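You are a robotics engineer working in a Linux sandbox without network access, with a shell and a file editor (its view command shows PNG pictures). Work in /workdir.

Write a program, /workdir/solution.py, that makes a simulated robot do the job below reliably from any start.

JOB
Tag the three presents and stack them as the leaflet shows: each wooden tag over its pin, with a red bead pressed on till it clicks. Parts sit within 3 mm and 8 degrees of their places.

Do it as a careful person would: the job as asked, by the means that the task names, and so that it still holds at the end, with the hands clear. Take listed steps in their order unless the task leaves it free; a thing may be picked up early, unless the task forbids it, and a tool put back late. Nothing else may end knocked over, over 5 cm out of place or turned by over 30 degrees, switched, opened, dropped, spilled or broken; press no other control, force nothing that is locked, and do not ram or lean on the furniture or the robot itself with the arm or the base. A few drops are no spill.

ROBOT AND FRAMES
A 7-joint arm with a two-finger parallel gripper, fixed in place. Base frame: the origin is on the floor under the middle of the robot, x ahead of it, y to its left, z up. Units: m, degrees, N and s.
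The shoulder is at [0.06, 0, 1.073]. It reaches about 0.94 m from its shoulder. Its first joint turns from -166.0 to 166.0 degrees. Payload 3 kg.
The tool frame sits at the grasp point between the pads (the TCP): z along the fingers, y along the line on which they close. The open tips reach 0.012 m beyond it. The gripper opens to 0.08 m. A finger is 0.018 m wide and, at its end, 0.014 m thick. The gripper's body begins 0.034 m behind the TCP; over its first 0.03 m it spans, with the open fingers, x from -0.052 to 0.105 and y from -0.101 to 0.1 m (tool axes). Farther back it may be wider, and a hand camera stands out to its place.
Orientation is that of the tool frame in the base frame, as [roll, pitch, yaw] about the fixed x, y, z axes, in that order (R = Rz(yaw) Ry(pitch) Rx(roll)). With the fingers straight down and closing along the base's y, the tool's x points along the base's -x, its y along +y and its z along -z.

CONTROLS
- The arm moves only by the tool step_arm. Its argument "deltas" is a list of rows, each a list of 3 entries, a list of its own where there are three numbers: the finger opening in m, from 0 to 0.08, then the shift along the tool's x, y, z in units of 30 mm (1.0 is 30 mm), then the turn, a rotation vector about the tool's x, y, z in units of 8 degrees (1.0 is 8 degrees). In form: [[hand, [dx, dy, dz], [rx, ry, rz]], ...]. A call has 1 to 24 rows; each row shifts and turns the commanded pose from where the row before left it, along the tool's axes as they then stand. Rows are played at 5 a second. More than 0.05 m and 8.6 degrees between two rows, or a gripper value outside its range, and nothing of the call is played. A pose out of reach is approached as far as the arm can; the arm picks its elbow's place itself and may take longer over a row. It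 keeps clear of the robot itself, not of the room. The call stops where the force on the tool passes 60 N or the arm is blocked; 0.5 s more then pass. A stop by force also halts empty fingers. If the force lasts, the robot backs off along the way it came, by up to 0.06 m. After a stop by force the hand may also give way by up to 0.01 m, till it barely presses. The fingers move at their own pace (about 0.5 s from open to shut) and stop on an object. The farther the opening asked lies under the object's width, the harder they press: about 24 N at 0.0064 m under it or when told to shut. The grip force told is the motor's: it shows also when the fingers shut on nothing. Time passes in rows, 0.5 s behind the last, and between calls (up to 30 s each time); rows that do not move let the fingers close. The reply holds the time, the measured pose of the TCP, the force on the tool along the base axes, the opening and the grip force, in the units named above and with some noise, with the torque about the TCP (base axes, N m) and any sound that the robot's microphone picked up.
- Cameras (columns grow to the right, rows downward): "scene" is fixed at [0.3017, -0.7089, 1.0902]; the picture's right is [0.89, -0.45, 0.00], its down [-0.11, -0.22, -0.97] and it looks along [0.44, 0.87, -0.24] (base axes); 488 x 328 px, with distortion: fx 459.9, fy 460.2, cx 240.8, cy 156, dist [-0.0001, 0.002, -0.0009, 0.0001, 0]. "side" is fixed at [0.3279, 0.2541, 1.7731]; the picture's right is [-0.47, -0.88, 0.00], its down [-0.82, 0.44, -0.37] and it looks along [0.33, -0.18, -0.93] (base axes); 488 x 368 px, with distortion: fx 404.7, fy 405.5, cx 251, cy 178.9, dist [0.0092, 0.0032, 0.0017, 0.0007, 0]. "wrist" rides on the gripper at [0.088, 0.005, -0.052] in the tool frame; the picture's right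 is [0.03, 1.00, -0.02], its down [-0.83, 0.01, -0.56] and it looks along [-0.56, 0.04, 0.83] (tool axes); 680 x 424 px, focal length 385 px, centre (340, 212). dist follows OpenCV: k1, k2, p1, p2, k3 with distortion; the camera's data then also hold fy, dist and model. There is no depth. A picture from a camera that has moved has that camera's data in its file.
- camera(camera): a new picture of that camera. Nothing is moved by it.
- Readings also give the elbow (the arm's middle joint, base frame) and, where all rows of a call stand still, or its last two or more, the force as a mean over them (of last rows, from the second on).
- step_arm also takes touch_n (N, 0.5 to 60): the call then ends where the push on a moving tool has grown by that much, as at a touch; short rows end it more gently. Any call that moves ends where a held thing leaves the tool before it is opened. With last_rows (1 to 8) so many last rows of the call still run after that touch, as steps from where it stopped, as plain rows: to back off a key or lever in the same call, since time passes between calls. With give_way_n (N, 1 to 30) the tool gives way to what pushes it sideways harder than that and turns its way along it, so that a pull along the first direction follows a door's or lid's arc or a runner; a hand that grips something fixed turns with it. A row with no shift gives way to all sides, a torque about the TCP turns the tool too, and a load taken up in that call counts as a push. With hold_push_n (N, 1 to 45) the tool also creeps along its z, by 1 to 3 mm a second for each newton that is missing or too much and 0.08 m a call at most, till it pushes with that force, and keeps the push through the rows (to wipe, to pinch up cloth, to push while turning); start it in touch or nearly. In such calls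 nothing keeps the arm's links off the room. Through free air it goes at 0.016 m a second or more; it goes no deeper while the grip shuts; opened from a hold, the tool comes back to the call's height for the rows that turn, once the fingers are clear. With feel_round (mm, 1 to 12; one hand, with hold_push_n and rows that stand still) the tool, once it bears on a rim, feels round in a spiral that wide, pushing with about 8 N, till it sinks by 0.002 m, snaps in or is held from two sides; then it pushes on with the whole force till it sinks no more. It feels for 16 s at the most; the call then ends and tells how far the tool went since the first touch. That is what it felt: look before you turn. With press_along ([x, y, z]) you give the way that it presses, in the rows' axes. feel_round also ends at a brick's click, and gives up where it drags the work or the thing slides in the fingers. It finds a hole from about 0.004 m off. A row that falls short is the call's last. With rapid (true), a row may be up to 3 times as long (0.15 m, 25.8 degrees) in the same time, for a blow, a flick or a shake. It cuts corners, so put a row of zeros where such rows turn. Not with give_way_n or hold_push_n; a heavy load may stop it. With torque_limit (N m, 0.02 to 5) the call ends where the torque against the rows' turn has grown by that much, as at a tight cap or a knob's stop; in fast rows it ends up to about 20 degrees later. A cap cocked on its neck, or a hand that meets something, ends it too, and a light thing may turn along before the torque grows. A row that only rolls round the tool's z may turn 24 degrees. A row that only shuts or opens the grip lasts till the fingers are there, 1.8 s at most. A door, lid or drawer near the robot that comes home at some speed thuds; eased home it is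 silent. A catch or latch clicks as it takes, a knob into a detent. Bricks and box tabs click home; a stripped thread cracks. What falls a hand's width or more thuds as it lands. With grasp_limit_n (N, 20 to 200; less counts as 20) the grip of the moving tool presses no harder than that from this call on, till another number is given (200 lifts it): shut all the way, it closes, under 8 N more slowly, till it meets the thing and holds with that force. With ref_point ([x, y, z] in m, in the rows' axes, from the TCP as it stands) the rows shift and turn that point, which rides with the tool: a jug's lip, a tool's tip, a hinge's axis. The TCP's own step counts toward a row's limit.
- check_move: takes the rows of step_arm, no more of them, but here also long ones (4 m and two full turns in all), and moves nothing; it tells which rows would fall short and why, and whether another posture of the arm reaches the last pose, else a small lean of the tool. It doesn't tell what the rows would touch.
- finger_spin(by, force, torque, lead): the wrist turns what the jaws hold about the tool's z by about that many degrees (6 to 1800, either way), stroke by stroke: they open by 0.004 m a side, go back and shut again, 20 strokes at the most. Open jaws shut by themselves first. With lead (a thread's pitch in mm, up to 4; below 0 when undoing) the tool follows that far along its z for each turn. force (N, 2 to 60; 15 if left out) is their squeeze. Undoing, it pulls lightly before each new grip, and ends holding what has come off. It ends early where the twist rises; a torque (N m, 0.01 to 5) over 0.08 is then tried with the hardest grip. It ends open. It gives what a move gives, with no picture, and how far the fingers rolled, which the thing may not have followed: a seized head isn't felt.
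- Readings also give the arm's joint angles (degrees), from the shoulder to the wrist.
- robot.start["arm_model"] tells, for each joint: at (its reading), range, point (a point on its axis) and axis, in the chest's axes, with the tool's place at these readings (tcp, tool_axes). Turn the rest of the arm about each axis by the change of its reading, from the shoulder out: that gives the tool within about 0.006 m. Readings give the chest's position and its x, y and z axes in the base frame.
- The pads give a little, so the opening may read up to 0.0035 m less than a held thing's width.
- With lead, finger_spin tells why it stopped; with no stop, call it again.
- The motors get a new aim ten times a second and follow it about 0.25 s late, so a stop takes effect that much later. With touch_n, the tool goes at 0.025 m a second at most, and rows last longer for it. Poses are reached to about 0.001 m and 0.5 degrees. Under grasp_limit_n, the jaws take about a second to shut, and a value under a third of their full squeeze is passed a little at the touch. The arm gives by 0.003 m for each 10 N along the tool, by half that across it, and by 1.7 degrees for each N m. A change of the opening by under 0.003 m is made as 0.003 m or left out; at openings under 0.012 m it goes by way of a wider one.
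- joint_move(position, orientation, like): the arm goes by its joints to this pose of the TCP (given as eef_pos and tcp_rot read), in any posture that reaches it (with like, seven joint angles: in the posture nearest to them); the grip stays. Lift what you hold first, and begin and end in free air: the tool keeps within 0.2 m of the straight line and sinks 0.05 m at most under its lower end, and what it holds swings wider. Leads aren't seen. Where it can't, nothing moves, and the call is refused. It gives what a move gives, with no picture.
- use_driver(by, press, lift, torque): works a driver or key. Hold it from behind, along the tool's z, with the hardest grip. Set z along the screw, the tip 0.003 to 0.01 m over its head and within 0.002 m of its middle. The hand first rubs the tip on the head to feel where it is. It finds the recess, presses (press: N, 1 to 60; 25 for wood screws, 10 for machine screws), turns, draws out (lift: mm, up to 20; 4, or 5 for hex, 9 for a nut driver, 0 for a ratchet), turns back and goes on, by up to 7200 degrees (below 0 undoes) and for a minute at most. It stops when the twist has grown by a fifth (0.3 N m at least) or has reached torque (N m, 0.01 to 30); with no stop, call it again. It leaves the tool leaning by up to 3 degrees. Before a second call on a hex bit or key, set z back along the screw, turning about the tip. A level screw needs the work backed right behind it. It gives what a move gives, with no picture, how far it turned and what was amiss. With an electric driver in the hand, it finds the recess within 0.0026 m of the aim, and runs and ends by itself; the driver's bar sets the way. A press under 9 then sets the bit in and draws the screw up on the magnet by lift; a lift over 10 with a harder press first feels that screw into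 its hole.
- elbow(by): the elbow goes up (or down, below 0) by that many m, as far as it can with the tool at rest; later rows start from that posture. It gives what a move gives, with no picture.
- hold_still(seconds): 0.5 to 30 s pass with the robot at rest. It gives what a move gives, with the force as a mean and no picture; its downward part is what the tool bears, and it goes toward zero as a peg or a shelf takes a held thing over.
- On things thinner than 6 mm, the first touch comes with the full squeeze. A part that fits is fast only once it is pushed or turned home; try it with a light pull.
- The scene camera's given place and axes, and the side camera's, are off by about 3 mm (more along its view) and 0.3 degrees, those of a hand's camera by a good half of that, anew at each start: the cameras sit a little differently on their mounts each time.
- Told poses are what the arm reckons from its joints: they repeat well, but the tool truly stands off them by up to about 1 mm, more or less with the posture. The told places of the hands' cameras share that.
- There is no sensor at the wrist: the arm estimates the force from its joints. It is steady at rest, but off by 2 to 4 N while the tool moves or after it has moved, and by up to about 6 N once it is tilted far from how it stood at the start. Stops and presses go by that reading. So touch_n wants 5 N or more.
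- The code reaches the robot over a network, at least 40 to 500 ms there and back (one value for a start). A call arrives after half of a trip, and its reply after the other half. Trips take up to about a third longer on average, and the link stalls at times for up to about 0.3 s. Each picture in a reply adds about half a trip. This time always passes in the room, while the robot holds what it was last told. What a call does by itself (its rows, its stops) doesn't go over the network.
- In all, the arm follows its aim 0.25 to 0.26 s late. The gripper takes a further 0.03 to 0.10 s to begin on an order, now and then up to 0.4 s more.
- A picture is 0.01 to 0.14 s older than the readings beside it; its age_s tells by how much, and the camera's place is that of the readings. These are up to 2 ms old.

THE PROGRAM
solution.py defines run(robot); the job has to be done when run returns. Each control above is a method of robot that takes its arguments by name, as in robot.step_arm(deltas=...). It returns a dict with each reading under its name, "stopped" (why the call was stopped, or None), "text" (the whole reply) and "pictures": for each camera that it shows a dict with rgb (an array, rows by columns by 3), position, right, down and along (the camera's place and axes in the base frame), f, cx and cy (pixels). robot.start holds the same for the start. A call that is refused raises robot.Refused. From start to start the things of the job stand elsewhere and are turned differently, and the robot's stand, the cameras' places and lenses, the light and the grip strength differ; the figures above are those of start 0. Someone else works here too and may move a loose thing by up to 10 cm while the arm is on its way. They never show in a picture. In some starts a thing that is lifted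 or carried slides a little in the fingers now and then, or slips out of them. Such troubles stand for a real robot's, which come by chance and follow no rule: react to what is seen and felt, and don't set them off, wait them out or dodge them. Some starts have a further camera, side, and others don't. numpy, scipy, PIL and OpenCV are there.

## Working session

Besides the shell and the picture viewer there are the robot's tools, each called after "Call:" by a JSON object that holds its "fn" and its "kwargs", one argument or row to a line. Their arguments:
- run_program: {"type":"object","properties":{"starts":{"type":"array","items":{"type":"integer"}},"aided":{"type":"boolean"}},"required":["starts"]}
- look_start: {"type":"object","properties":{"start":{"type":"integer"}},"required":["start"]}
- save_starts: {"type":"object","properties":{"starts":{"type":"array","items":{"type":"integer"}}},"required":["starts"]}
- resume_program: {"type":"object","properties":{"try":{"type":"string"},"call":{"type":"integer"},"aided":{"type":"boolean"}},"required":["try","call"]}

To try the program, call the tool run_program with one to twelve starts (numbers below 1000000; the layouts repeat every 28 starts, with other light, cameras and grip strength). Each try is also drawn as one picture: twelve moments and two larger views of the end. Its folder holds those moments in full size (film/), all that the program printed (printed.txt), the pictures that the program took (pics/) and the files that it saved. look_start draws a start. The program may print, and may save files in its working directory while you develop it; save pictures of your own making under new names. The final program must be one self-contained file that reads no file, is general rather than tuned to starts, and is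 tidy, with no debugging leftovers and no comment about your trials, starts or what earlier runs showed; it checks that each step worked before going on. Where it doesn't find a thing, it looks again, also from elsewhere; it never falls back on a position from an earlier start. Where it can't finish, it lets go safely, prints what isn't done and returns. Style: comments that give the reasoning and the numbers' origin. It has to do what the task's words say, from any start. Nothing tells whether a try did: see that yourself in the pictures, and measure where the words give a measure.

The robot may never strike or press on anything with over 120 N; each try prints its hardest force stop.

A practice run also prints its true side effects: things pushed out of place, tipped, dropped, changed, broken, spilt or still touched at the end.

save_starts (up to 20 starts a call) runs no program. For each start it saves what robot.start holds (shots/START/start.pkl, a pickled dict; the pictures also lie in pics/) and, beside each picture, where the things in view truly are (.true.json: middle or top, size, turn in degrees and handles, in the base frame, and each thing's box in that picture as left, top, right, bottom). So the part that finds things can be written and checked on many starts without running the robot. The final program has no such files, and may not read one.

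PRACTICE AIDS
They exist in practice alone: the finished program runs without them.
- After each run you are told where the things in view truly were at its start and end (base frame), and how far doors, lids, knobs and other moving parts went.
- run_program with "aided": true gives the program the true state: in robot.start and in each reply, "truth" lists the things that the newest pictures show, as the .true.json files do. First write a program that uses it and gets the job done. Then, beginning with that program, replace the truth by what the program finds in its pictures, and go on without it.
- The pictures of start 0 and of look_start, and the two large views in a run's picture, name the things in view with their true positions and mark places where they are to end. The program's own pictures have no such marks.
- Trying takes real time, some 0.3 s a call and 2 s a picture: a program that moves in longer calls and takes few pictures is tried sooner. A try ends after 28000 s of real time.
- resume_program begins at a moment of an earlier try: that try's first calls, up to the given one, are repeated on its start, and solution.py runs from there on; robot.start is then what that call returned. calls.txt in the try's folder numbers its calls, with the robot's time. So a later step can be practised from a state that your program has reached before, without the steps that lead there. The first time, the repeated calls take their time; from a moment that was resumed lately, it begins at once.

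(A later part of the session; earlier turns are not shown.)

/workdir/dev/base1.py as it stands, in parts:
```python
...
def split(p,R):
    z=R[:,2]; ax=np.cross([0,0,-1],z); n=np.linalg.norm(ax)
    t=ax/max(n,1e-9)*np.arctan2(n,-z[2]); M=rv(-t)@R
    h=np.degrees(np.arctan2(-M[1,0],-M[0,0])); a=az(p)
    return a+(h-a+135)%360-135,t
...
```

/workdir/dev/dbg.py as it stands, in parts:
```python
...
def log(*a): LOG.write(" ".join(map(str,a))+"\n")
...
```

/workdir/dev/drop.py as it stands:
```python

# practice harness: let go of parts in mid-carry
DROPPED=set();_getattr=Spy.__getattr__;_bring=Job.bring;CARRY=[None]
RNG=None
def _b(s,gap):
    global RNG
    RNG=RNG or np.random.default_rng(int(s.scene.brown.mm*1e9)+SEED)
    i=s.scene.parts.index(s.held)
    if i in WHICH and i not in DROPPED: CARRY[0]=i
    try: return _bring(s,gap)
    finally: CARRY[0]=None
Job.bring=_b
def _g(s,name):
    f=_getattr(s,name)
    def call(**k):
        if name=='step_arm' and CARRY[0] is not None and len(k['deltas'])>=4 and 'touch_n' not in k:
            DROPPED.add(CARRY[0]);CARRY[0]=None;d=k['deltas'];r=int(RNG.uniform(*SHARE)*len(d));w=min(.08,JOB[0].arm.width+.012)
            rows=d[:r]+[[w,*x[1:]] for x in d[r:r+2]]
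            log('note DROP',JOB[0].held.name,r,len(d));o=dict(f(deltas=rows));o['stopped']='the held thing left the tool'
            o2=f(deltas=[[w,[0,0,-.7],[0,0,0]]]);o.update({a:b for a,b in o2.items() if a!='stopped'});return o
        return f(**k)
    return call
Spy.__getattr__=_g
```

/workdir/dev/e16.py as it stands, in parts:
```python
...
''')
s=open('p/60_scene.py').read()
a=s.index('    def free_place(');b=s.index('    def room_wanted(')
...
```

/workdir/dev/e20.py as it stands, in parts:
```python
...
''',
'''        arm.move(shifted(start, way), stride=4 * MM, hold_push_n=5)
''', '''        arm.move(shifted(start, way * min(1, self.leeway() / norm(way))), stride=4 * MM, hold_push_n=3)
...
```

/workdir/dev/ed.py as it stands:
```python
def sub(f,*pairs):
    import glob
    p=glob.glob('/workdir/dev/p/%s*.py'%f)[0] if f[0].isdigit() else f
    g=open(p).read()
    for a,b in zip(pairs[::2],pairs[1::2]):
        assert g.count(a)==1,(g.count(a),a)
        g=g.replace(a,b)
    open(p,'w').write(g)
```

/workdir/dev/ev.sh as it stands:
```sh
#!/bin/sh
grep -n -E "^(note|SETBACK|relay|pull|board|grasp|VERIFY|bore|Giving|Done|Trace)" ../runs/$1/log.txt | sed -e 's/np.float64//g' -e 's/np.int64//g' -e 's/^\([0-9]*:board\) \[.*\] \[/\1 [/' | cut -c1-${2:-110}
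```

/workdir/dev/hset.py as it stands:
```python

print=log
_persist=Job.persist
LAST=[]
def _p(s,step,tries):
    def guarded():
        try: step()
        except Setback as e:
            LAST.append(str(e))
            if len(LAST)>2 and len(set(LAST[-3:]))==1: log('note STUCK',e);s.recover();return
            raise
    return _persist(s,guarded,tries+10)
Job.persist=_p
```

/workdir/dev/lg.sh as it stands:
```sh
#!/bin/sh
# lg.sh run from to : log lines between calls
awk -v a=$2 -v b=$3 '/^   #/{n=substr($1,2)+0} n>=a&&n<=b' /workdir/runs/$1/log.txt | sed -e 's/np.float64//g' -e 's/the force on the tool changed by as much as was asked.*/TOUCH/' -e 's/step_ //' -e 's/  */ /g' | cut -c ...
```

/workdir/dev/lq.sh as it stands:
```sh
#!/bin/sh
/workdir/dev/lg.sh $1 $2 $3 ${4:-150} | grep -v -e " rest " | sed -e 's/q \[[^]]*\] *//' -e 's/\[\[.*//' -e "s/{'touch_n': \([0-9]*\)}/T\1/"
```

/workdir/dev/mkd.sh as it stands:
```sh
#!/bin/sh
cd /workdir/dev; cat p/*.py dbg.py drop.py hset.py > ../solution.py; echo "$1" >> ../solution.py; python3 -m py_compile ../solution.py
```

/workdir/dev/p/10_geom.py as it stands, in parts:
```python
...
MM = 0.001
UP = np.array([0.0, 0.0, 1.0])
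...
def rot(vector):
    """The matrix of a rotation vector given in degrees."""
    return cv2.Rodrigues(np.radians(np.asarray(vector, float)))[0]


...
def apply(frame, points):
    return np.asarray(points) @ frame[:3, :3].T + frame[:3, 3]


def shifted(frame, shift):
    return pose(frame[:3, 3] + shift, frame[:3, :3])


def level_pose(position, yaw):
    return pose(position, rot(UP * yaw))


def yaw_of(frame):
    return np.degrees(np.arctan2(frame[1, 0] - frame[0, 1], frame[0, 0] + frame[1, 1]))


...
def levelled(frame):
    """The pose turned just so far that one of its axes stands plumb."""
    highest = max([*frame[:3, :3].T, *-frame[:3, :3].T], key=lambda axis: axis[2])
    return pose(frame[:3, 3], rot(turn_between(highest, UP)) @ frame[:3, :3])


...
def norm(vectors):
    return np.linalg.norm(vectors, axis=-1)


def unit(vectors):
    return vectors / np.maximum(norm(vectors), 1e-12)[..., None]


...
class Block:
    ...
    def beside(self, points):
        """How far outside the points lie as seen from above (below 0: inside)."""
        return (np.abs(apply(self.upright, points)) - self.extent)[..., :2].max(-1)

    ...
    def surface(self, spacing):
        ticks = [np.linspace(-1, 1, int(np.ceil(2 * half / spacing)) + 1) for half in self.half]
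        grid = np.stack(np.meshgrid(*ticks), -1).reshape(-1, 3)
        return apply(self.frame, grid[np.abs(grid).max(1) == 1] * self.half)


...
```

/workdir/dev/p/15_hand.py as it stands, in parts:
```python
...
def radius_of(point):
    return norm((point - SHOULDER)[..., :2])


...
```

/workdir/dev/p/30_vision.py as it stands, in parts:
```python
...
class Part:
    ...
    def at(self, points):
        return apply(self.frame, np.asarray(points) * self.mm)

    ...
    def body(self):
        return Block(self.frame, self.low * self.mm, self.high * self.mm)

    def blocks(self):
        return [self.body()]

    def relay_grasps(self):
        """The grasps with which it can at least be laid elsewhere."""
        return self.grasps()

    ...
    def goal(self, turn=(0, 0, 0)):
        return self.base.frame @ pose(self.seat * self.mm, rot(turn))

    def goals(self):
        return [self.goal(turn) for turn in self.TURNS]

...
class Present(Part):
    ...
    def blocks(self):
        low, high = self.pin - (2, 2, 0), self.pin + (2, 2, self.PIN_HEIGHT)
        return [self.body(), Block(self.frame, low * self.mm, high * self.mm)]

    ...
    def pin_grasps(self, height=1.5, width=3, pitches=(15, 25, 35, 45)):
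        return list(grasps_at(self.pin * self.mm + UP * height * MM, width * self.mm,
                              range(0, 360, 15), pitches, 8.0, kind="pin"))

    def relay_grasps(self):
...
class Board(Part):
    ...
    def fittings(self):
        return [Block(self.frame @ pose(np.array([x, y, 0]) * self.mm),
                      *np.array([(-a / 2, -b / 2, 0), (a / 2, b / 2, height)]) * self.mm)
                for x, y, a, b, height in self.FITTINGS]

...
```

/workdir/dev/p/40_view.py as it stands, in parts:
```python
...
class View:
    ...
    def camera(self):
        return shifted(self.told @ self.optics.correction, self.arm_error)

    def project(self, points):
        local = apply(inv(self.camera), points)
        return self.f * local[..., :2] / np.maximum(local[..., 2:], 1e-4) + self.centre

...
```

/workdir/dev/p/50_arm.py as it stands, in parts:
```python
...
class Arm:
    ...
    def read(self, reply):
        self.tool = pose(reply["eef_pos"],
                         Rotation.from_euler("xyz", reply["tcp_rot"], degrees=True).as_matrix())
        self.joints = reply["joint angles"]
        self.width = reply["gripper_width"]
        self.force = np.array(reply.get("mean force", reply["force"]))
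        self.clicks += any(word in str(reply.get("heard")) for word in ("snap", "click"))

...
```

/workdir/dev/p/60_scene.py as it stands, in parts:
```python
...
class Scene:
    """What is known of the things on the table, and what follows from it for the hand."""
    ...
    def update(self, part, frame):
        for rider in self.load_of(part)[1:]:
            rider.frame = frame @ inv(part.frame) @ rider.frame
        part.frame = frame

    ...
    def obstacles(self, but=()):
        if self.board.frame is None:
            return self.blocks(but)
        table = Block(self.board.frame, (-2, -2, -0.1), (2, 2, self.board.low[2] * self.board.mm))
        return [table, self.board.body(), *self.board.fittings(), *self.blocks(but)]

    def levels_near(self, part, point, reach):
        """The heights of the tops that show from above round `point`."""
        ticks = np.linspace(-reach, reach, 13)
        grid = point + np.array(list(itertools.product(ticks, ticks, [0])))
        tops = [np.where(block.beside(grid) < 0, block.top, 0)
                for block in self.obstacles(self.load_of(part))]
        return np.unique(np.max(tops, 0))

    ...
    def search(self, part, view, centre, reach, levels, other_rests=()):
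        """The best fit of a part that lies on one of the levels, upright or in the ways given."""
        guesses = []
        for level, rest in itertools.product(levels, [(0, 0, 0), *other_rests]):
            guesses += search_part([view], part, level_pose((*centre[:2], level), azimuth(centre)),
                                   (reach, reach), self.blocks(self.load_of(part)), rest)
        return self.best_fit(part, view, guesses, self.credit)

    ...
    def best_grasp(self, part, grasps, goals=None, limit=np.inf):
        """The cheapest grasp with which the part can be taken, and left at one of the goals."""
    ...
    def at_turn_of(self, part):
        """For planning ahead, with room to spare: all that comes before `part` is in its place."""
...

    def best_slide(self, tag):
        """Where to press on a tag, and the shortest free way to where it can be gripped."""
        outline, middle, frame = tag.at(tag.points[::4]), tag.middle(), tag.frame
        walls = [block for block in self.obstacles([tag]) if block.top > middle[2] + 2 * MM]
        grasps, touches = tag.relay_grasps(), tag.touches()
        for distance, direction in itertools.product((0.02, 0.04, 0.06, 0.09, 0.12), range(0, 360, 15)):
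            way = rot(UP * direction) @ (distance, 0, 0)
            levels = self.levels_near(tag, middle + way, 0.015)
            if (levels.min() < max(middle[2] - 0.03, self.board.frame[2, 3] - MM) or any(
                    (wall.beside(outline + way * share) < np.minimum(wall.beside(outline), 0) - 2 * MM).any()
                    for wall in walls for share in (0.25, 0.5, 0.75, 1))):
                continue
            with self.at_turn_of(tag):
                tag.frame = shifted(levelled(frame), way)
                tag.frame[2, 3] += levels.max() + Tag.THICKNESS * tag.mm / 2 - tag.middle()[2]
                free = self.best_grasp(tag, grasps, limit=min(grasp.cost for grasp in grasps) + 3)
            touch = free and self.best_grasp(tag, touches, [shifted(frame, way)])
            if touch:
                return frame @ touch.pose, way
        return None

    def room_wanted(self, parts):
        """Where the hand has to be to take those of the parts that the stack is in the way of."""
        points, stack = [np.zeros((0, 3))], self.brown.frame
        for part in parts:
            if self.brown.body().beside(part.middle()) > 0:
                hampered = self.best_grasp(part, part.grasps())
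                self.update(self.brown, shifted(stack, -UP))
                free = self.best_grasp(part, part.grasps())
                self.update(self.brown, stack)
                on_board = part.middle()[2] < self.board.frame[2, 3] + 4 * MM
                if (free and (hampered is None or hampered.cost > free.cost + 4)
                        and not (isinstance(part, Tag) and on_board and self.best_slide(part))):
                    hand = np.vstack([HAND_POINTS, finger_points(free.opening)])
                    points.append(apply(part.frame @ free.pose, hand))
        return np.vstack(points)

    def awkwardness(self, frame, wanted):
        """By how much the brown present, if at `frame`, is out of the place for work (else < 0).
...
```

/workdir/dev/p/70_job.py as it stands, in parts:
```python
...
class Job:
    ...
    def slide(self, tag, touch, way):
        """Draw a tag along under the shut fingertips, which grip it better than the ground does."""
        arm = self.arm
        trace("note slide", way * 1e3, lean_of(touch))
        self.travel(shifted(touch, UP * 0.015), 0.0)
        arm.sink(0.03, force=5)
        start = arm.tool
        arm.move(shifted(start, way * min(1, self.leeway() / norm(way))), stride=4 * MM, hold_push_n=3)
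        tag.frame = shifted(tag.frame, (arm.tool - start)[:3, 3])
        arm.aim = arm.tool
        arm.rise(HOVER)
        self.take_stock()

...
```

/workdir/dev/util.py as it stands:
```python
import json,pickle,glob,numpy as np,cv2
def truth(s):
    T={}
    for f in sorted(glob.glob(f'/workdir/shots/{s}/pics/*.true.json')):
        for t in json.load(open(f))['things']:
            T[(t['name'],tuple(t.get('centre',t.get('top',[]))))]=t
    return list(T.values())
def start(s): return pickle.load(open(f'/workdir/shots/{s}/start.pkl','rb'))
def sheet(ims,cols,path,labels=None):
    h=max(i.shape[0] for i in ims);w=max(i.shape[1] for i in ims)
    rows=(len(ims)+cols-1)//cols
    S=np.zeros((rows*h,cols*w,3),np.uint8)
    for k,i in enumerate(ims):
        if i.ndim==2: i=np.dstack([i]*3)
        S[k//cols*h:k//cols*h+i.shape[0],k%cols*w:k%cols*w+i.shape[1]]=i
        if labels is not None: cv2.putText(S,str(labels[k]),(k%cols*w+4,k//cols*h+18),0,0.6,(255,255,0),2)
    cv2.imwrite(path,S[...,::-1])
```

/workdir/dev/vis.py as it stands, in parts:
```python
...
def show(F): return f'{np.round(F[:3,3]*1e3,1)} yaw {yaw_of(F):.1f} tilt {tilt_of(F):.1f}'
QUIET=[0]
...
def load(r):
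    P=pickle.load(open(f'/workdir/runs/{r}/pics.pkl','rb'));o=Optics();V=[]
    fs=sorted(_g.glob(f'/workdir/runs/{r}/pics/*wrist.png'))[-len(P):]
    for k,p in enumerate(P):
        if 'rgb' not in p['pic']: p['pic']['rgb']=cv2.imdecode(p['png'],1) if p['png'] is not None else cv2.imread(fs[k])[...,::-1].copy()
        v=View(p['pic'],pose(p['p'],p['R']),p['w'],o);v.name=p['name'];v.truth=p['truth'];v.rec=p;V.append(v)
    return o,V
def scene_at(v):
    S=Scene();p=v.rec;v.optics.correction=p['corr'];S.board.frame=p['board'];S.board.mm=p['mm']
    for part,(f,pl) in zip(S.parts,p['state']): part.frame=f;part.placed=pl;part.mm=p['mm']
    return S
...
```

View /workdir/v/a.png

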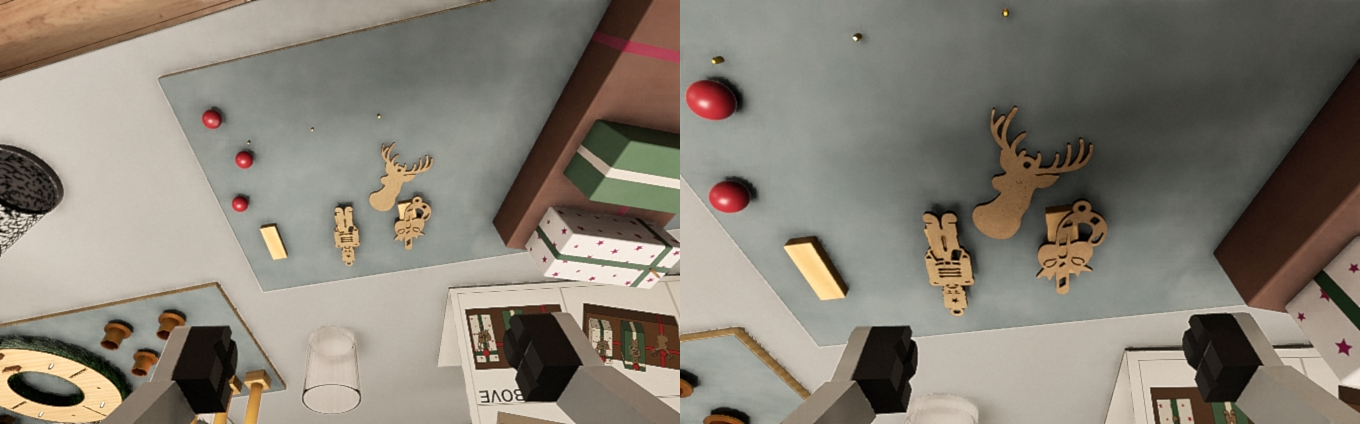

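```bash
cd /workdir/dev && cat > e22.py <<'EOF'
from ed import sub
import re
g=open('p/60_scene.py').read()
a=g.index('    def best_slide');b=g.index('    def room_wanted')
g=g[:a]+'''    def best_slide(self, tag):
        """Where to press on a tag, and the shortest free way to where it can be gripped."""
        outline, middle, frame = tag.at(tag.points[::4]), tag.middle(), tag.frame
        walls = [block for block in self.obstacles([tag]) if block.top > middle[2] + 2 * MM]
        grasps, touches = tag.relay_grasps(), tag.touches()

        def passable(way):
            return all((wall.beside(outline + way) > np.minimum(wall.beside(outline), 0) - 2 * MM).all()
                       for wall in walls)

        def free(way):
            levels = self.levels_near(tag, middle + way, 0.015)
            if not max(middle[2] - 0.03, self.board.frame[2, 3] - MM) < levels.min() < middle[2] + MM:
                return False
            with self.at_turn_of(tag):
                tag.frame = shifted(levelled(frame), way)
                tag.frame[2, 3] += levels[levels < middle[2] + MM].max() + 1.5 * MM - tag.middle()[2]
                return self.best_grasp(tag, grasps, limit=min(grasp.cost for grasp in grasps) + 3)

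        for distance, direction in itertools.product((0.025, 0.04, 0.06, 0.09, 0.12), range(0, 360, 15)):
            way = rot(UP * direction) @ (distance, 0, 0)
            # The tag may lag behind the fingers, so it has to be free before the end as well.
            if all(passable(way * k / 4) for k in range(1, 5)) and free(way) and free(0.7 * way):
                touch = self.best_grasp(tag, touches, [shifted(frame, way)])
                if touch:
                    return frame @ touch.pose, way
        return None

'''+g[b:]
open('p/60_scene.py','w').write(g)
sub('70','hold_push_n=3','hold_push_n=5')
EOF
python3 e22.py; cat > t6.py <<'EOF'
from vis import *
import sys
for r in sys.argv[1:]:
    o,V=load(r);S=scene_at(V[-1]);t=[t for t in S.tags if not t.placed][0];t0=time.time();p=S.best_slide(t);print(r,t.name,show(t.frame),p and p[1]*1e3,round(time.time()-t0,1))
EOF
python3 t6.py 024_start212 023_start218; grep -A5 "note slide" ../runs/024_start212/log.txt | grep -E "hold_push|touch_n': 5" | cut -c1-90 | head -8; grep -n -B2 -A8 "^INSPECT" ../runs/024_start212/log.txt | cut -c1-150 | head -20
```

```text
024_start212 reindeer tag [609.  346.1 747.1] yaw 96.2 tilt 0.0 [-40.   0.   0.] 8.1
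023_start218 reindeer tag [678.9 318.7 755.5] yaw 145.9 tilt 0.0 [ -60.   -103.92    0.  ] 6.0
   #167 371.0 step_ n=8 {'touch_n': 5} [643.7 346.8 760.1] F [0.5, 1.7, 1.1] w 0.0 q [29, 
   #168 372.9 step_ n=5 {'hold_push_n': 3} [624.5 351.9 760. ] F [1.2, -1.7, 4.3] w 0.0 q 
   #183 413.9 step_ n=8 {'touch_n': 5} [623.3 348.8 759.8] F [0.4, 1.1, 1.6] w 0.0 q [23, 
   #184 416.8 step_ n=10 {'hold_push_n': 3} [583.5 349.  759.9] F [3.0, 0.3, 0.3] w 0.0 q 
   #202 457.2 step_ n=8 {'touch_n': 5} [619.6 350.2 760. ] F [1.6, 0.2, 1.0] w 0.0 q [19, 
   #203 459.3 step_ n=6 {'hold_push_n': 3} [639.  349.8 760. ] F [-0.8, 0.8, 3.1] w 0.0 q 
   #219 500.1 step_ n=8 {'touch_n': 5} [631.6 350.3 760.1] F [2.0, 0.5, 1.1] w 0.0 q [24, 
   #220 502.2 step_ n=5 {'hold_push_n': 3} [651.5 345.6 759.9] F [0.9, 2.4, 3.0] w 0.0 q [
780-   #287 pic 84
781-green present is 1.0 350.0 [498.8 518.4 832.8] yaw 14.3 tilt 0.0
782:INSPECT green present True [2.18 0.   0.23]
783-   #288 659.1 step_ n=24  [495.2 507.7 932.3] F [-0.3, 1.7, 0.9] w 79.9 q [49, 29, 1, 98, -1, 52, -40]  
784-   #289 660.8 step_ n=4  [495.  503.3 926.7] F [0.1, 0.9, -0.6] w 79.9 q [46, 29, 3, 100, -2, 51, -54]  
785-   #290 pic 85
786-green present is 0.972 293.0 [498.8 517.5 832.8] yaw 14.3 tilt 0.0
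787-grasp green present 0.0s y0 sh0 L[0 0] tw55
788-   #291 663.4 step_ n=4  [498.8 518.  878.7] F [0.8, -0.1, 0.3] w 72.9 q [47, 36, 3, 97, -3, 48, -53]  
789-   #292 665.5 step_ n=2 {'touch_n': 10} [499.  517.2 854.6] F [0.4, 0.7, 0.7] w 72.9 q [48, 38, 2, 97, -2, 46, -53]  
790-   #293 pic 86
```

```bash
cd /workdir/dev && ./mkd.sh "WHICH=range(6,9);SHARE=(0,.9);SEED=1;KEEP=True"
```

```text
(no output)
```

Call:
{"fn": "run_program", "kwargs": {
  "starts": [213,215,216,217],
  "aided": true
}}

```text
start 213: the program ran to its end; ended at 1143 s after 599 calls; force stops 0; side effects: none; picture: runs/025_start213/film.png
truly, at the start (base frame, m): big brown present middle [0.625, 0.547, 0.769], turned -139.0 degrees; slim green present middle [0.505, 0.747, 0.769], turned -136.0 degrees; starry present middle [0.381, 0.73, 0.769], turned -102.0 degrees; reindeer tag middle [0.827, 0.308, 0.751], turned -48.0 degrees; nutcracker tag middle [0.779, 0.365, 0.751], turned -25.0 degrees; candy cane tag middle [0.733, 0.42, 0.751], turned 132.0 degrees; red bead middle [0.725, 0.216, 0.749], turned -57.0 degrees; red bead middle [0.804, 0.253, 0.749], turned 50.0 degrees; red bead middle [0.703, 0.174, 0.749], turned 20.0 degrees; tagging board middle [0.586, 0.515, 0.741], turned -51.0 degrees
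truly, at the end (base frame, m): big brown present middle [0.545, 0.507, 0.769], turned -136.0 degrees; slim green present middle [0.543, 0.505, 0.811], turned -135.0 degrees; starry present middle [0.485, 0.448, 0.811], turned -136.0 degrees; reindeer tag middle [0.599, 0.555, 0.785], turned -136.0 degrees; nutcracker tag middle [0.546, 0.503, 0.828], turned -136.0 degrees; candy cane tag middle [0.487, 0.446, 0.828], turned -136.0 degrees; red bead middle [0.462, 0.634, 0.75], turned -154.0 degrees; red bead middle [0.804, 0.253, 0.749], turned 50.0 degrees; red bead middle [0.703, 0.174, 0.749], turned 20.0 degrees; tagging board middle [0.586, 0.515, 0.741], turned -51.0 degrees; tagging leaflet middle [0.809, 0.708, 0.866], turned -47.0 degrees; tumbler middle [0.21, 0.902, 0.779], turned 140.0 degrees

start 215: the program ran to its end; ended at 680 s after 358 calls; force stops 0; side effects: none; picture: runs/025_start215/film.png
truly, at the start (base frame, m): big brown present middle [0.524, 0.442, 0.783], turned 46.0 degrees; slim green present middle [0.444, 0.691, 0.783], turned 72.0 degrees; starry present middle [0.401, 0.568, 0.783], turned 147.0 degrees; reindeer tag middle [0.824, 0.273, 0.765], turned -45.0 degrees; nutcracker tag middle [0.776, 0.333, 0.765], turned -58.0 degrees; candy cane tag middle [0.725, 0.38, 0.765], turned 129.0 degrees; red bead middle [0.677, 0.192, 0.764], turned -89.0 degrees; red bead middle [0.669, 0.26, 0.764], turned -117.0 degrees; red bead middle [0.716, 0.269, 0.764], turned 48.0 degrees; tagging board middle [0.575, 0.467, 0.756], turned -48.0 degrees
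truly, at the end (base frame, m): big brown present middle [0.538, 0.451, 0.783], turned 46.0 degrees; slim green present middle [0.54, 0.452, 0.825], turned 46.0 degrees; starry present middle [0.595, 0.51, 0.825], turned 46.0 degrees; reindeer tag middle [0.486, 0.403, 0.8], turned 46.0 degrees; nutcracker tag middle [0.537, 0.454, 0.841], turned 46.0 degrees; candy cane tag middle [0.592, 0.512, 0.841], turned 45.0 degrees; red bead middle [0.603, 0.476, 0.847], turned -170.0 degrees; red bead middle [0.476, 0.411, 0.809], turned -36.0 degrees; red bead middle [0.51, 0.48, 0.851], turned 69.0 degrees; tagging board middle [0.575, 0.467, 0.756], turned -48.0 degrees; tagging leaflet middle [0.789, 0.672, 0.881], turned -57.0 degrees

start 216: the program ran to its end; ended at 1019 s after 642 calls; force stops 0; side effects: none; picture: runs/025_start216/film.png
truly, at the start (base frame, m): big brown present middle [0.643, 0.505, 0.779], turned -83.0 degrees; slim green present middle [0.437, 0.816, 0.776], turned -135.0 degrees; starry present middle [0.396, 0.682, 0.779], turned 91.0 degrees; reindeer tag middle [0.823, 0.229, 0.761], turned -44.0 degrees; nutcracker tag middle [0.774, 0.298, 0.761], turned -39.0 degrees; candy cane tag middle [0.731, 0.347, 0.761], turned -48.0 degrees; red bead middle [0.734, 0.121, 0.759], turned -41.0 degrees; red bead middle [0.74, 0.151, 0.759], turned -12.0 degrees; red bead middle [0.672, 0.207, 0.759], turned -20.0 degrees
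truly, at the end (base frame, m): big brown present middle [0.573, 0.524, 0.779], turned -59.0 degrees; slim green present middle [0.574, 0.522, 0.821], turned -59.0 degrees; starry present middle [0.617, 0.452, 0.821], turned -59.0 degrees; reindeer tag middle [0.539, 0.589, 0.795], turned -60.0 degrees; nutcracker tag middle [0.577, 0.524, 0.838], turned -59.0 degrees; candy cane tag middle [0.62, 0.454, 0.838], turned -59.0 degrees; red bead middle [0.734, 0.121, 0.759], turned -41.0 degrees; red bead middle [0.74, 0.151, 0.759], turned -12.0 degrees; red bead middle [0.437, 0.655, 0.759], turned 2.0 degrees; tagging board middle [0.591, 0.452, 0.751], turned -54.0 degrees; spray bottle middle [0.207, 0.814, 0.878], turned -50.0 degrees

start 217: the program ran to its end; ended at 189 s after 97 calls; force stops 0; side effects: none; picture: runs/025_start217/film.png
truly, at the start (base frame, m): big brown present middle [0.452, 0.558, 0.777], turned 171.0 degrees; slim green present middle [0.211, 0.641, 0.777], turned 130.0 degrees; starry present middle [0.201, 0.843, 0.774], turned 73.0 degrees; reindeer tag middle [0.748, 0.424, 0.759], turned 137.0 degrees; nutcracker tag middle [0.683, 0.462, 0.759], turned 135.0 degrees; candy cane tag middle [0.633, 0.505, 0.759], turned 133.0 degrees; red bead middle [0.636, 0.354, 0.758], turned 95.0 degrees; red bead middle [0.728, 0.275, 0.75], turned 120.0 degrees; red bead middle [0.676, 0.264, 0.758], turned 43.0 degrees; tagging board middle [0.467, 0.559, 0.75], turned -37.0 degrees
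truly, at the end (base frame, m): big brown present middle [0.452, 0.558, 0.777], turned 171.0 degrees; slim green present middle [0.449, 0.559, 0.819], turned 171.0 degrees; starry present middle [0.167, 0.934, 0.769], turned 67.0 degrees; reindeer tag middle [0.748, 0.424, 0.759], turned 137.0 degrees; nutcracker tag middle [0.683, 0.462, 0.759], turned 135.0 degrees; candy cane tag middle [0.633, 0.505, 0.759], turned 133.0 degrees; red bead middle [0.636, 0.354, 0.758], turned 95.0 degrees; red bead middle [0.728, 0.275, 0.75], turned 120.0 degrees; red bead middle [0.676, 0.264, 0.758], turned 43.0 degrees; tagging board middle [0.467, 0.559, 0.75], turned -37.0 degrees
```

```bash
cd /workdir/dev && ./ev.sh 025_start217; grep "TRUTH starry" ../runs/025_start217/log.txt | uniq | tail; grep "TRUTH starry" ../runs/023_start217/log.txt | uniq | head -3; ./ev.sh 025_start215 | tail -42 | cut -c1-80
```

```text
30:board [465.  557.  750.9] yaw -37.4 tilt 0.0
66:grasp green present 0.3s y0 sh0 L[0 0] tw-37
97:VERIFY green present True [0.22 0.   0.29]
101:grasp starry present None
102:relay starry present 11.0p y37 sh0 L[ 17 -30] tw21 tilt 5.189
108:SETBACK the starry present isn't where it was
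116:board [464.3 557.1 750.9] yaw -37.4 tilt 0.0
173:grasp starry present None
174:relay starry present None tilt 0.0
175:SETBACK the starry present can't be gripped where it lies
183:board [464.6 556.9 750.9] yaw -37.4 tilt 0.0
231:grasp starry present None
232:relay starry present None tilt 0.0
233:SETBACK the starry present can't be gripped where it lies
241:board [464.6 557.  750.9] yaw -37.4 tilt 0.0
286:grasp starry present None
287:relay starry present None tilt 0.0
288:note STUCK the starry present can't be gripped where it lies
      TRUTH starry present (0.201, 0.843, 0.774) 73.0 5
      TRUTH starry present (0.167, 0.934, 0.769) 67.0 0
      TRUTH starry present (0.201, 0.843, 0.774) 73.0 5
      TRUTH starry present (0.201, 0.843, 0.795) 73.0 5
      TRUTH starry present (0.245, 0.727, 0.777) 73.0 0
29:board [573.4 466.1 756.3] yaw -47.7 tilt 0.0
54:pull [12.99  7.5   0.  ] 0.001 0
77:board [572.7 466.8 756.3] yaw -47.7 tilt 0.0
115:grasp green present 0.8s y0 sh0 L[0 0] tw101
122:SETBACK the green present isn't where it was
129:board [572.6 467.2 756.3] yaw -47.7 tilt 0.0
171:grasp green present 0.3s y0 sh0 L[0 0] tw99
203:VERIFY green present True [0.85 0.   0.34]
207:grasp starry present 0.4s y0 sh0 L[0 0] tw-2
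240:VERIFY starry present True [0.51 0.   0.07]
250:grasp reindeer tag 3.4s y-41 sh0 L[10  0] tw206
293:VERIFY reindeer tag True [0.07 0.   0.34]
299:grasp nutcracker tag 1.7s y-48 sh0 L[0 0] tw187
345:VERIFY nutcracker tag True [0.37 0.   0.25]
349:grasp candy cane tag 0.7s y-15 sh0 L[0 0] tw10
388:VERIFY candy cane tag True [0.24 0.   0.25]
401:grasp red bead 0.1s y0 sh0 L[0 0] tw1
414:note DROP red bead 9 12
418:SETBACK the red bead slipped out of the fingers
436:board [572.5 466.5 756.3] yaw -47.7 tilt 0.0
480:bore 0.94975233 84.0
486:bore 1.0 54.0
492:bore 0.9950294 156.0
497:bore 1.0 54.0
498:grasp red bead 0.2s y0 sh0 L[0 0] tw-13
539:VERIFY red bead True [0.75 1.39 0.41]
555:grasp red bead 0.0s y0 sh0 L[0 0] tw47
569:note DROP red bead 3 13
573:SETBACK the red bead slipped out of the fingers
590:board [572.7 466.5 756.3] yaw -47.7 tilt 0.0
651:bore 1.0 54.0
657:grasp red bead 0.0s y0 sh0 L[0 0] tw47
699:VERIFY red bead True [ 0.27  1.39 29.99]
719:grasp red bead 0.3s y0 sh0 L[0 0] tw172
733:note DROP red bead 11 17
737:note STUCK the red bead slipped out of the fingers
```

```bash
cd /workdir/dev && ./lq.sh 025_start217 97 112 170; grep -n "TRUTH starry" ../runs/025_start217/log.txt; grep -n -A12 "relay starry" ../runs/023_start217/log.txt | head -14 | cut -c1-150
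```

```text
 #97 188.6 n=4 [159.5 775.3 956.3] F [0.6, -0.6, 0.7] w 79.9 
Not done: the starry present on the brown present.
Not done: the reindeer tag on the brown present.
Not done: the nutcracker tag on the green present.
Not done: the candy cane tag on the starry present.
Not done: the red bead on the brown present.
Not done: the red bead on the green present.
Not done: the red bead on the starry present.
t 188.6 calls 97 pics 36 cpu 40
5:      TRUTH starry present (0.201, 0.843, 0.774) 73.0 5
105:      TRUTH starry present (0.167, 0.934, 0.769) 67.0 0
116:relay starry present 11.0p y37 sh0 L[ 17 -30] tw21 tilt 5.284
117-   #54 98.4 step_ n=9  [165.  856.3 832.4] F [1.3, -1.2, 1.3] w 22.9 q [78, 67, 7, 59, 7, 25, -30]  
118-   #55 pic 18
119-starry present is 0.982 250.0 [199.8 843.9 789.5] yaw 73.2 tilt 5.2
120-   #56 100.0 step_ n=4  [163.8 855.7 832.6] F [1.4, 0.4, 0.0] w 22.9 q [78, 66, 7, 59, 7, 25, -30]  
121-settle 0 [ 1.06 -0.28  0.35]
122-   #57 101.3 step_ n=4  [165.  854.9 833.2] F [0.8, -0.7, 0.0] w 22.9 q [78, 66, 7, 60, 7, 24, -30]  
123-settle 1 [-0.14  0.52 -0.25]
124-   #58 103.5 step_ n=8 {'touch_n': 8} [166.5 854.1 802.5] F [2.1, -0.2, 1.8] w 22.9 q [78, 70, 8, 57, 7, 23, -31]  
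125-   #59 104.6 step_ n=2  [166.3 854.1 802.3] F [2.02, 0.03, 1.48] w 1.5 q [78, 70, 7, 57, 6, 24, -31]  
126-   #60 105.6 step_ n=2  [166.4 854.1 823. ] F [0.9, 0.2, -1.5] w 1.5 q [78, 68, 8, 59, 6, 24, -30]  
127-   #61 pic 19
128-      TRUTH starry present (0.201, 0.843, 0.795) 73.0 5
```

View /workdir/runs/025_start217/film.png

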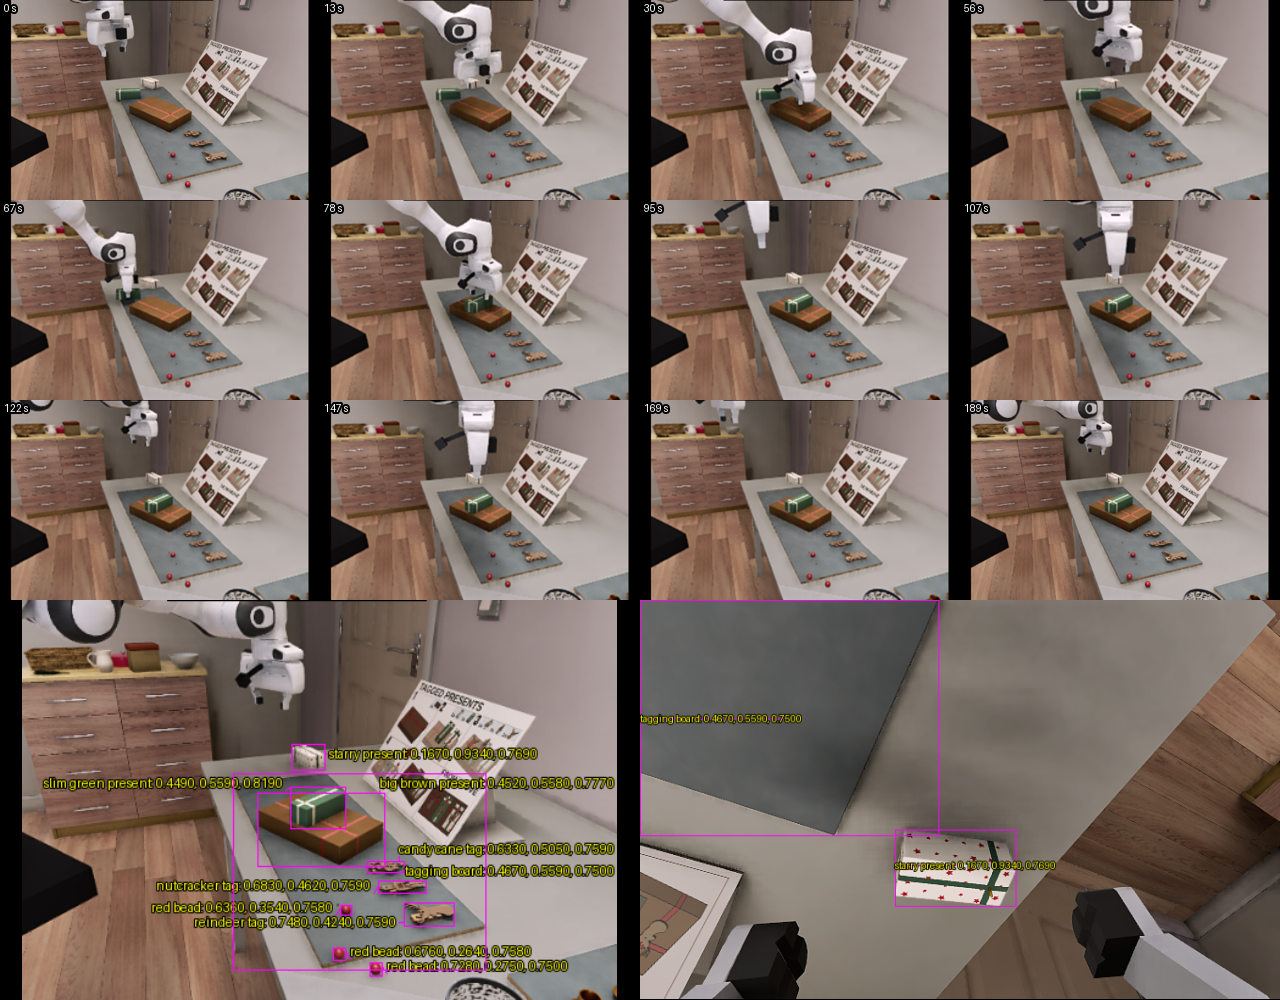

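```bash
cd /workdir/dev && sed -n 98,109p ../runs/025_start217/log.txt | cut -c1-150; cat > mv.py <<'EOF'
import glob,re,numpy as np
# moves of untouched things between consecutive truths, from aided logs
for f in sorted(glob.glob('../runs/*/log.txt')):
    L=open(f).read().split('\n');last={};grasped=set()
    for i,l in enumerate(L):
        m=re.match(r'\s+TRUTH (.*?) \((.*?)\) (\S+) (\S+)',l)
        if m and 'bead' not in m[1]:
            p=np.array(eval(m[2]));n=m[1]
            if n in last and n not in grasped:
                d=p-last[n]
                if d[2]>.012: grasped.add(n)
                elif np.hypot(*d[:2])>.02 and not any(x.startswith('pull') for x in L[max(0,i-40):i]):
                    r=lambda q:np.hypot(q[0]-.06,q[1]);print(f[8:-8],n[:10],round(np.hypot(*d[:2])*1e3),'r',round(r(last[n])*1e3),'->',round(r(p)*1e3))
            last[n]=p
EOF
python3 mv.py
```

```text
   #45 84.4 step_ n=14  [201.3 769.4 891.5] F [-0.4, 0.8, 0.3] w 79.9 q [81, 57, -3, 57, 2, 66, -2]  
   #46 pic 14
starry present is 0.983 326.0 [199.9 844.3 788.9] yaw 73.3 tilt 5.2
grasp starry present None
relay starry present 11.0p y37 sh0 L[ 17 -30] tw21 tilt 5.189
   #47 87.5 step_ n=9  [165.4 856.  832.5] F [1.2, 0.7, 1.0] w 22.9 q [78, 67, 8, 59, 6, 25, -30]  
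   #48 pic 15
      TRUTH starry present (0.167, 0.934, 0.769) 67.0 0
starry present fit 0.0 247.0 [199.6 840.5 790.9] yaw 68.7 tilt 7.3 True [[128, 116, 106], [121, 111, 101]]
starry present fit 0.0 247.0 [199.6 840.5 790.9] yaw 68.7 tilt 7.3 True [[128, 116, 106], [121, 111, 101]]
SETBACK the starry present isn't where it was
   #49 89.4 step_ n=2  [165.6 855.7 852.4] F [1.7, 0.5, 0.1] w 22.9 q [78, 64, 8, 61, 6, 26, -30]  
015_start21 big brown  66 r 682 -> 706
017_start20 starry pre 94 r 760 -> 827
020_start40 slim green 98 r 777 -> 683
020_start51 big brown  81 r 576 -> 596
023_start212 nutcracker 30 r 746 -> 728
023_start212 nutcracker 36 r 728 -> 763
023_start212 candy cane 34 r 718 -> 696
025_start215 slim green 55 r 791 -> 753
025_start217 starry pre 97 r 855 -> 940
```

```bash
cd /workdir/dev && cat > mc2.py <<'EOF'
from vis import *
import glob,sys
QUIET[0]=1
rng=np.random.default_rng(0);res={};SC=[]
for d in sorted(glob.glob('../runs/02[0135]_*')):
    try: P=pickle.load(open(d+'/pics.pkl','rb'))
    except Exception: continue
    p=next((p for p in P if all(f is not None for f,_ in p['state'])),None)
    if p is None: continue
    p=P[min(len(P)-1,[q['name'] for q in P].index(p['name'])+1)]
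    SC.append({k:p[k] for k in ('state','mm','board')})
pickle.dump(SC,open('scenes.pkl','wb'));print(len(SC))
R=np.array([[radius_of(apply(f,(q.low+q.high)/2*s['mm'])) for (f,_),q in zip(s['state'],Scene().parts)] for s in SC])
print(np.percentile(R,[0,50,90,100],axis=0))
EOF
python3 mc2.py; cat > mc3.py <<'EOF'
from vis import *
import sys
QUIET[0]=1
SC=pickle.load(open('scenes.pkl','rb'));rng=np.random.default_rng(0)
for idx in eval(sys.argv[1]):
  n=0;bad=[];ok=[]
  for s in SC:
    S=Scene();S.board.frame=s['board'];S.board.mm=s['mm']
    for part,(f,pl) in zip(S.parts,s['state']): part.frame=f;part.mm=s['mm']
    p=S.parts[idx];f0=p.frame
    for q in S.parts[1:idx]: q.frame=q.goal();q.placed=True
    if idx>2: S.update(S.brown,shifted(S.brown.frame,-UP))
    for k in range(int(sys.argv[2])):
        p.frame=shifted(level_pose(f0[:3,3],yaw_of(f0)),rot(UP*rng.uniform(0,360))@(rng.uniform(.05,.1),0,0))
        pts=p.body().surface(.01)
        if any(b.beside(pts).min()<0 and b.top>.5 for b in S.blocks([p])+S.board.fittings()): continue
        n+=1
        on=S.board.body().beside(p.middle())<0
        p.frame[2,3]=S.board.frame[2,3]-p.low[2]*p.mm-(0 if on else .0086)
        r=radius_of(p.middle())
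        if r<(.7 if idx==0 else .8): continue
        if idx==0:
            w=np.zeros((0,3));g=S.awkwardness(p.frame,w)<0 or S.best_grasp(p,p.pin_grasps())
        else: g=S.best_grasp(p,p.relay_grasps()) or S.best_grasp(p,p.grasps(),p.goals() if idx<3 else None) or (hasattr(p,'touches') and S.best_slide(p))
        (ok if g else bad).append(round(r*1e3)*(1 if on else -1))
  print(p.name,n,'bad',len(bad),sorted(bad,key=abs)[:30],'ok max',sorted(ok,key=abs)[-3:])
EOF
python3 mc3.py "(0,1,2,6,7)" 12 & python3 mc3.py "(3,4)" 6; wait
```

```text
34
[[0.58 0.45 0.66 0.67 0.67 0.64 0.52 0.52 0.51]
 [0.66 0.72 0.78 0.77 0.74 0.72 0.61 0.65 0.67]
 [0.76 0.87 0.83 0.81 0.79 0.77 0.67 0.76 0.73]
 [0.79 0.9  0.86 0.83 0.81 0.79 0.7  0.79 0.79]]
reindeer tag 115 bad 51 [-800, -806, -807, -808, -808, -811, -813, -816, -827, -829, -829, -829, -831, -832, -833, -836, -837, -843, -846, -847, -847, -847, -848, -850, -852, -854, 855, -857, -858, -859] ok max [-858, -860, 872]
nutcracker tag 86 bad 9 [-829, -844, -846, -847, -848, -850, -852, -855, -861] ok max [849, 857, 857]
brown present 264 bad 13 [829, 830, 832, 835, 835, 840, 841, -841, 842, 844, 867, 870, 871] ok max [834, -834, -842]
green present 309 bad 27 [911, -920, 920, -923, -927, -930, -930, -931, -933, 933, -934, -934, -934, -935, -937, -939, -940, -942, -945, -945, -949, -954, -957, -959, -961, -963, -998] ok max [-921, -923, -926]
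starry present 392 bad 13 [892, -894, 895, -900, -901, -903, -908, -908, -912, -912, -925, -931, -940] ok max [-895, 895, -915]
red bead 388 bad 0 [] ok max []
red bead 369 bad 5 [-812, -837, -838, -847, -881] ok max [-860, -872, 873]
```

```bash
cd /workdir/dev && cat > mv2.py <<'EOF'
from vis import *
import glob
n=0;off=[]
for d in sorted(glob.glob('../runs/*')):
    try: P=pickle.load(open(d+'/pics.pkl','rb'));P[0]['state']
    except Exception: continue
    if d[8:11] in ('022','023','024'): continue
    n+=1;S=Scene()
    for i,part in enumerate(S.parts):
        last=None
        for k,p in enumerate(P):
            f=p['state'][i][0]
            if f is None or k<6: continue
            c=apply(f,(part.low+part.high)/2*p['mm'])
            if last is None and 3<=i<6 and p['board'] is not None and c[2]-p['board'][2,3]<.004: off.append((d[8:],i,round((c[2]-p['board'][2,3])*1e3)))
            if last is not None:
                if c[2]-last[2]>.014 and k>9: break
                if norm((c-last)[:2])>.042: print(d[8:],part.name[:9],k,round(norm((c-last)[:2])*1e3),round((c-last)[2]*1e3),end=' | ')
            last=c
print();print(n,off)
EOF
python3 mv2.py
```

```text
014_start8 brown pre 25 123 12 | 014_start8 brown pre 26 123 -12 | 015_start17 brown pre 9 95 -1 | 015_start20 brown pre 9 50 0 | 015_start20 nutcracke 32 360 -22 | 015_start21 brown pre 19 66 1 | 015_start21 brown pre 20 66 -1 | 015_start21 brown pre 23 60 -3 | 015_start25 brown pre 9 64 0 | 015_start25 reindeer  26 493 -22 | 015_start25 red bead 54 75 0 | 015_start4 nutcracke 31 154 -22 | 017_start16 candy can 44 112 -8 | 017_start17 brown pre 9 95 -2 | 017_start17 green pre 14 68 0 | 017_start20 brown pre 12 109 0 | 017_start20 starry pr 25 95 -1 | 017_start3 brown pre 19 79 0 | 017_start3 brown pre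 40 54 0 | 017_start3 brown pre 45 53 0 | 017_start3 brown pre 50 59 0 | 017_start3 brown pre 60 89 0 | 017_start3 reindeer  22 73 1 | 017_start3 candy can 38 71 1 | 017_start3 candy can 43 53 -1 | 017_start3 candy can 48 52 -1 | 017_start3 candy can 53 56 -1 | 017_start3 candy can 63 46 0 | 017_start6 brown pre 19 60 0 | 017_start8 brown pre 22 71 0 | 017_start9 brown pre 19 59 0 | 017_start9 red bead 42 98 0 | 020_start40 green pre 13 95 -5 | 020_start51 brown pre 20 74 0 | 020_start54 red bead 86 62 -1 | 021_start203 red bead 61 88 -1 | 021_start206 red bead 56 67 -1 | 021_start209 reindeer  15 718 6 | 025_start215 green pre 21 55 -1 | 025_start216 nutcracke 40 316 -87 | 025_start217 starry pr 23 99 -7 | 
71 [('015_start4', 4, 4), ('015_start8', 4, 4), ('017_start10', 5, 1), ('017_start16', 5, 0), ('020_start40', 4, 4), ('021_start209', 3, 1)]
```

```bash
cd /workdir/dev && cat > bq.sh <<'EOF'
#!/bin/sh
sed -n '/DROP red/,$p' ../runs/$1/log.txt | grep -E "^(note|SETBACK|relay|pull|VERIFY|bore|Giving|Done|Trace|INSPECT)|TRUTH red" | python3 -c "
import sys,re
out=[];t=None
for l in sys.stdin:
    l=l.strip()
    if l.startswith('TRUTH'):
        m=re.search(r'\((.*)\) (\S+) (\S+)',l);t='T'+m[3];
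        if not out or out[-1]!=t: out.append(t)
    elif l.startswith('bore'): a=l.split();out.append('b%.1f/%d'%(float(a[1]),float(a[2])) if float(a[1])<.8 else '-')
    elif l.startswith('relay'): out.append('\nR '+' '.join(l.split()[3:4]+l.split()[6:-2]))
    elif l.startswith('note aside'): out.append('A%d'%float(l.split()[4]))
    else: out.append('\n'+l[:60])
print(' '.join(out))"
EOF
chmod +x bq.sh; ./bq.sh 025_start213 | head -40; ./bq.sh 025_start216 | head -40
```

```text
note DROP red bead 10 15 
SETBACK the red bead slipped out of the fingers T68 - - - - - T68 T69 
SETBACK the bead didn't go over its pin A0 T68 - - - - - T69 
SETBACK the bead didn't go over its pin A0 T68 - - - - - - T71 
note STUCK the bead didn't go over its pin A0

note DROP red bead 12 17 
SETBACK the red bead slipped out of the fingers T68 - - - - b0.8/72 - T67 
SETBACK the bead didn't go over its pin A0 T68 - - - - - - T70 
SETBACK the bead didn't go over its pin A0 T68 - - - - - - T71 
note STUCK the bead didn't go over its pin A0
```

```bash
cd /workdir/dev && cat > bv.py <<'EOF'
from vis import *
import re,sys
ims=[];lab=[]
for r in sys.argv[1:]:
    o,V=load(r);L=open(f'../runs/{r}/log.txt').read().split('\n');ks=[]
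    for l in L:
        m=re.search(r' pic (\d+)',l)
        if m: k=int(m[1])
        if l.startswith('bore'): ks.append((k,l.split()[1:]))
    for k,b in ks[-12:]:
        v=V[k];S=scene_at(V[k+1]);F=min((x.frame for x in S.beads),key=lambda F:norm((F-v.tool)[:3,3]))
        u=v.project(F[:3,3]);rr=int(v.f*.012/norm(F[:3,3]-v.camera[:3,3]))
        ims.append(cv2.resize(np.uint8(255*(cv2.getRectSubPix(v.rgb,(2*rr,2*rr),tuple(u))/255)**.55),(140,140),interpolation=cv2.INTER_CUBIC));lab.append('%.2f %d'%(float(b[0]),np.degrees(np.arccos(unit((v.camera-F)[:3,3])[2]))))
sheet(ims,6,'../v/a.png',lab)
EOF
python3 bv.py 025_start213 025_start216
```

```text
(no output)
```

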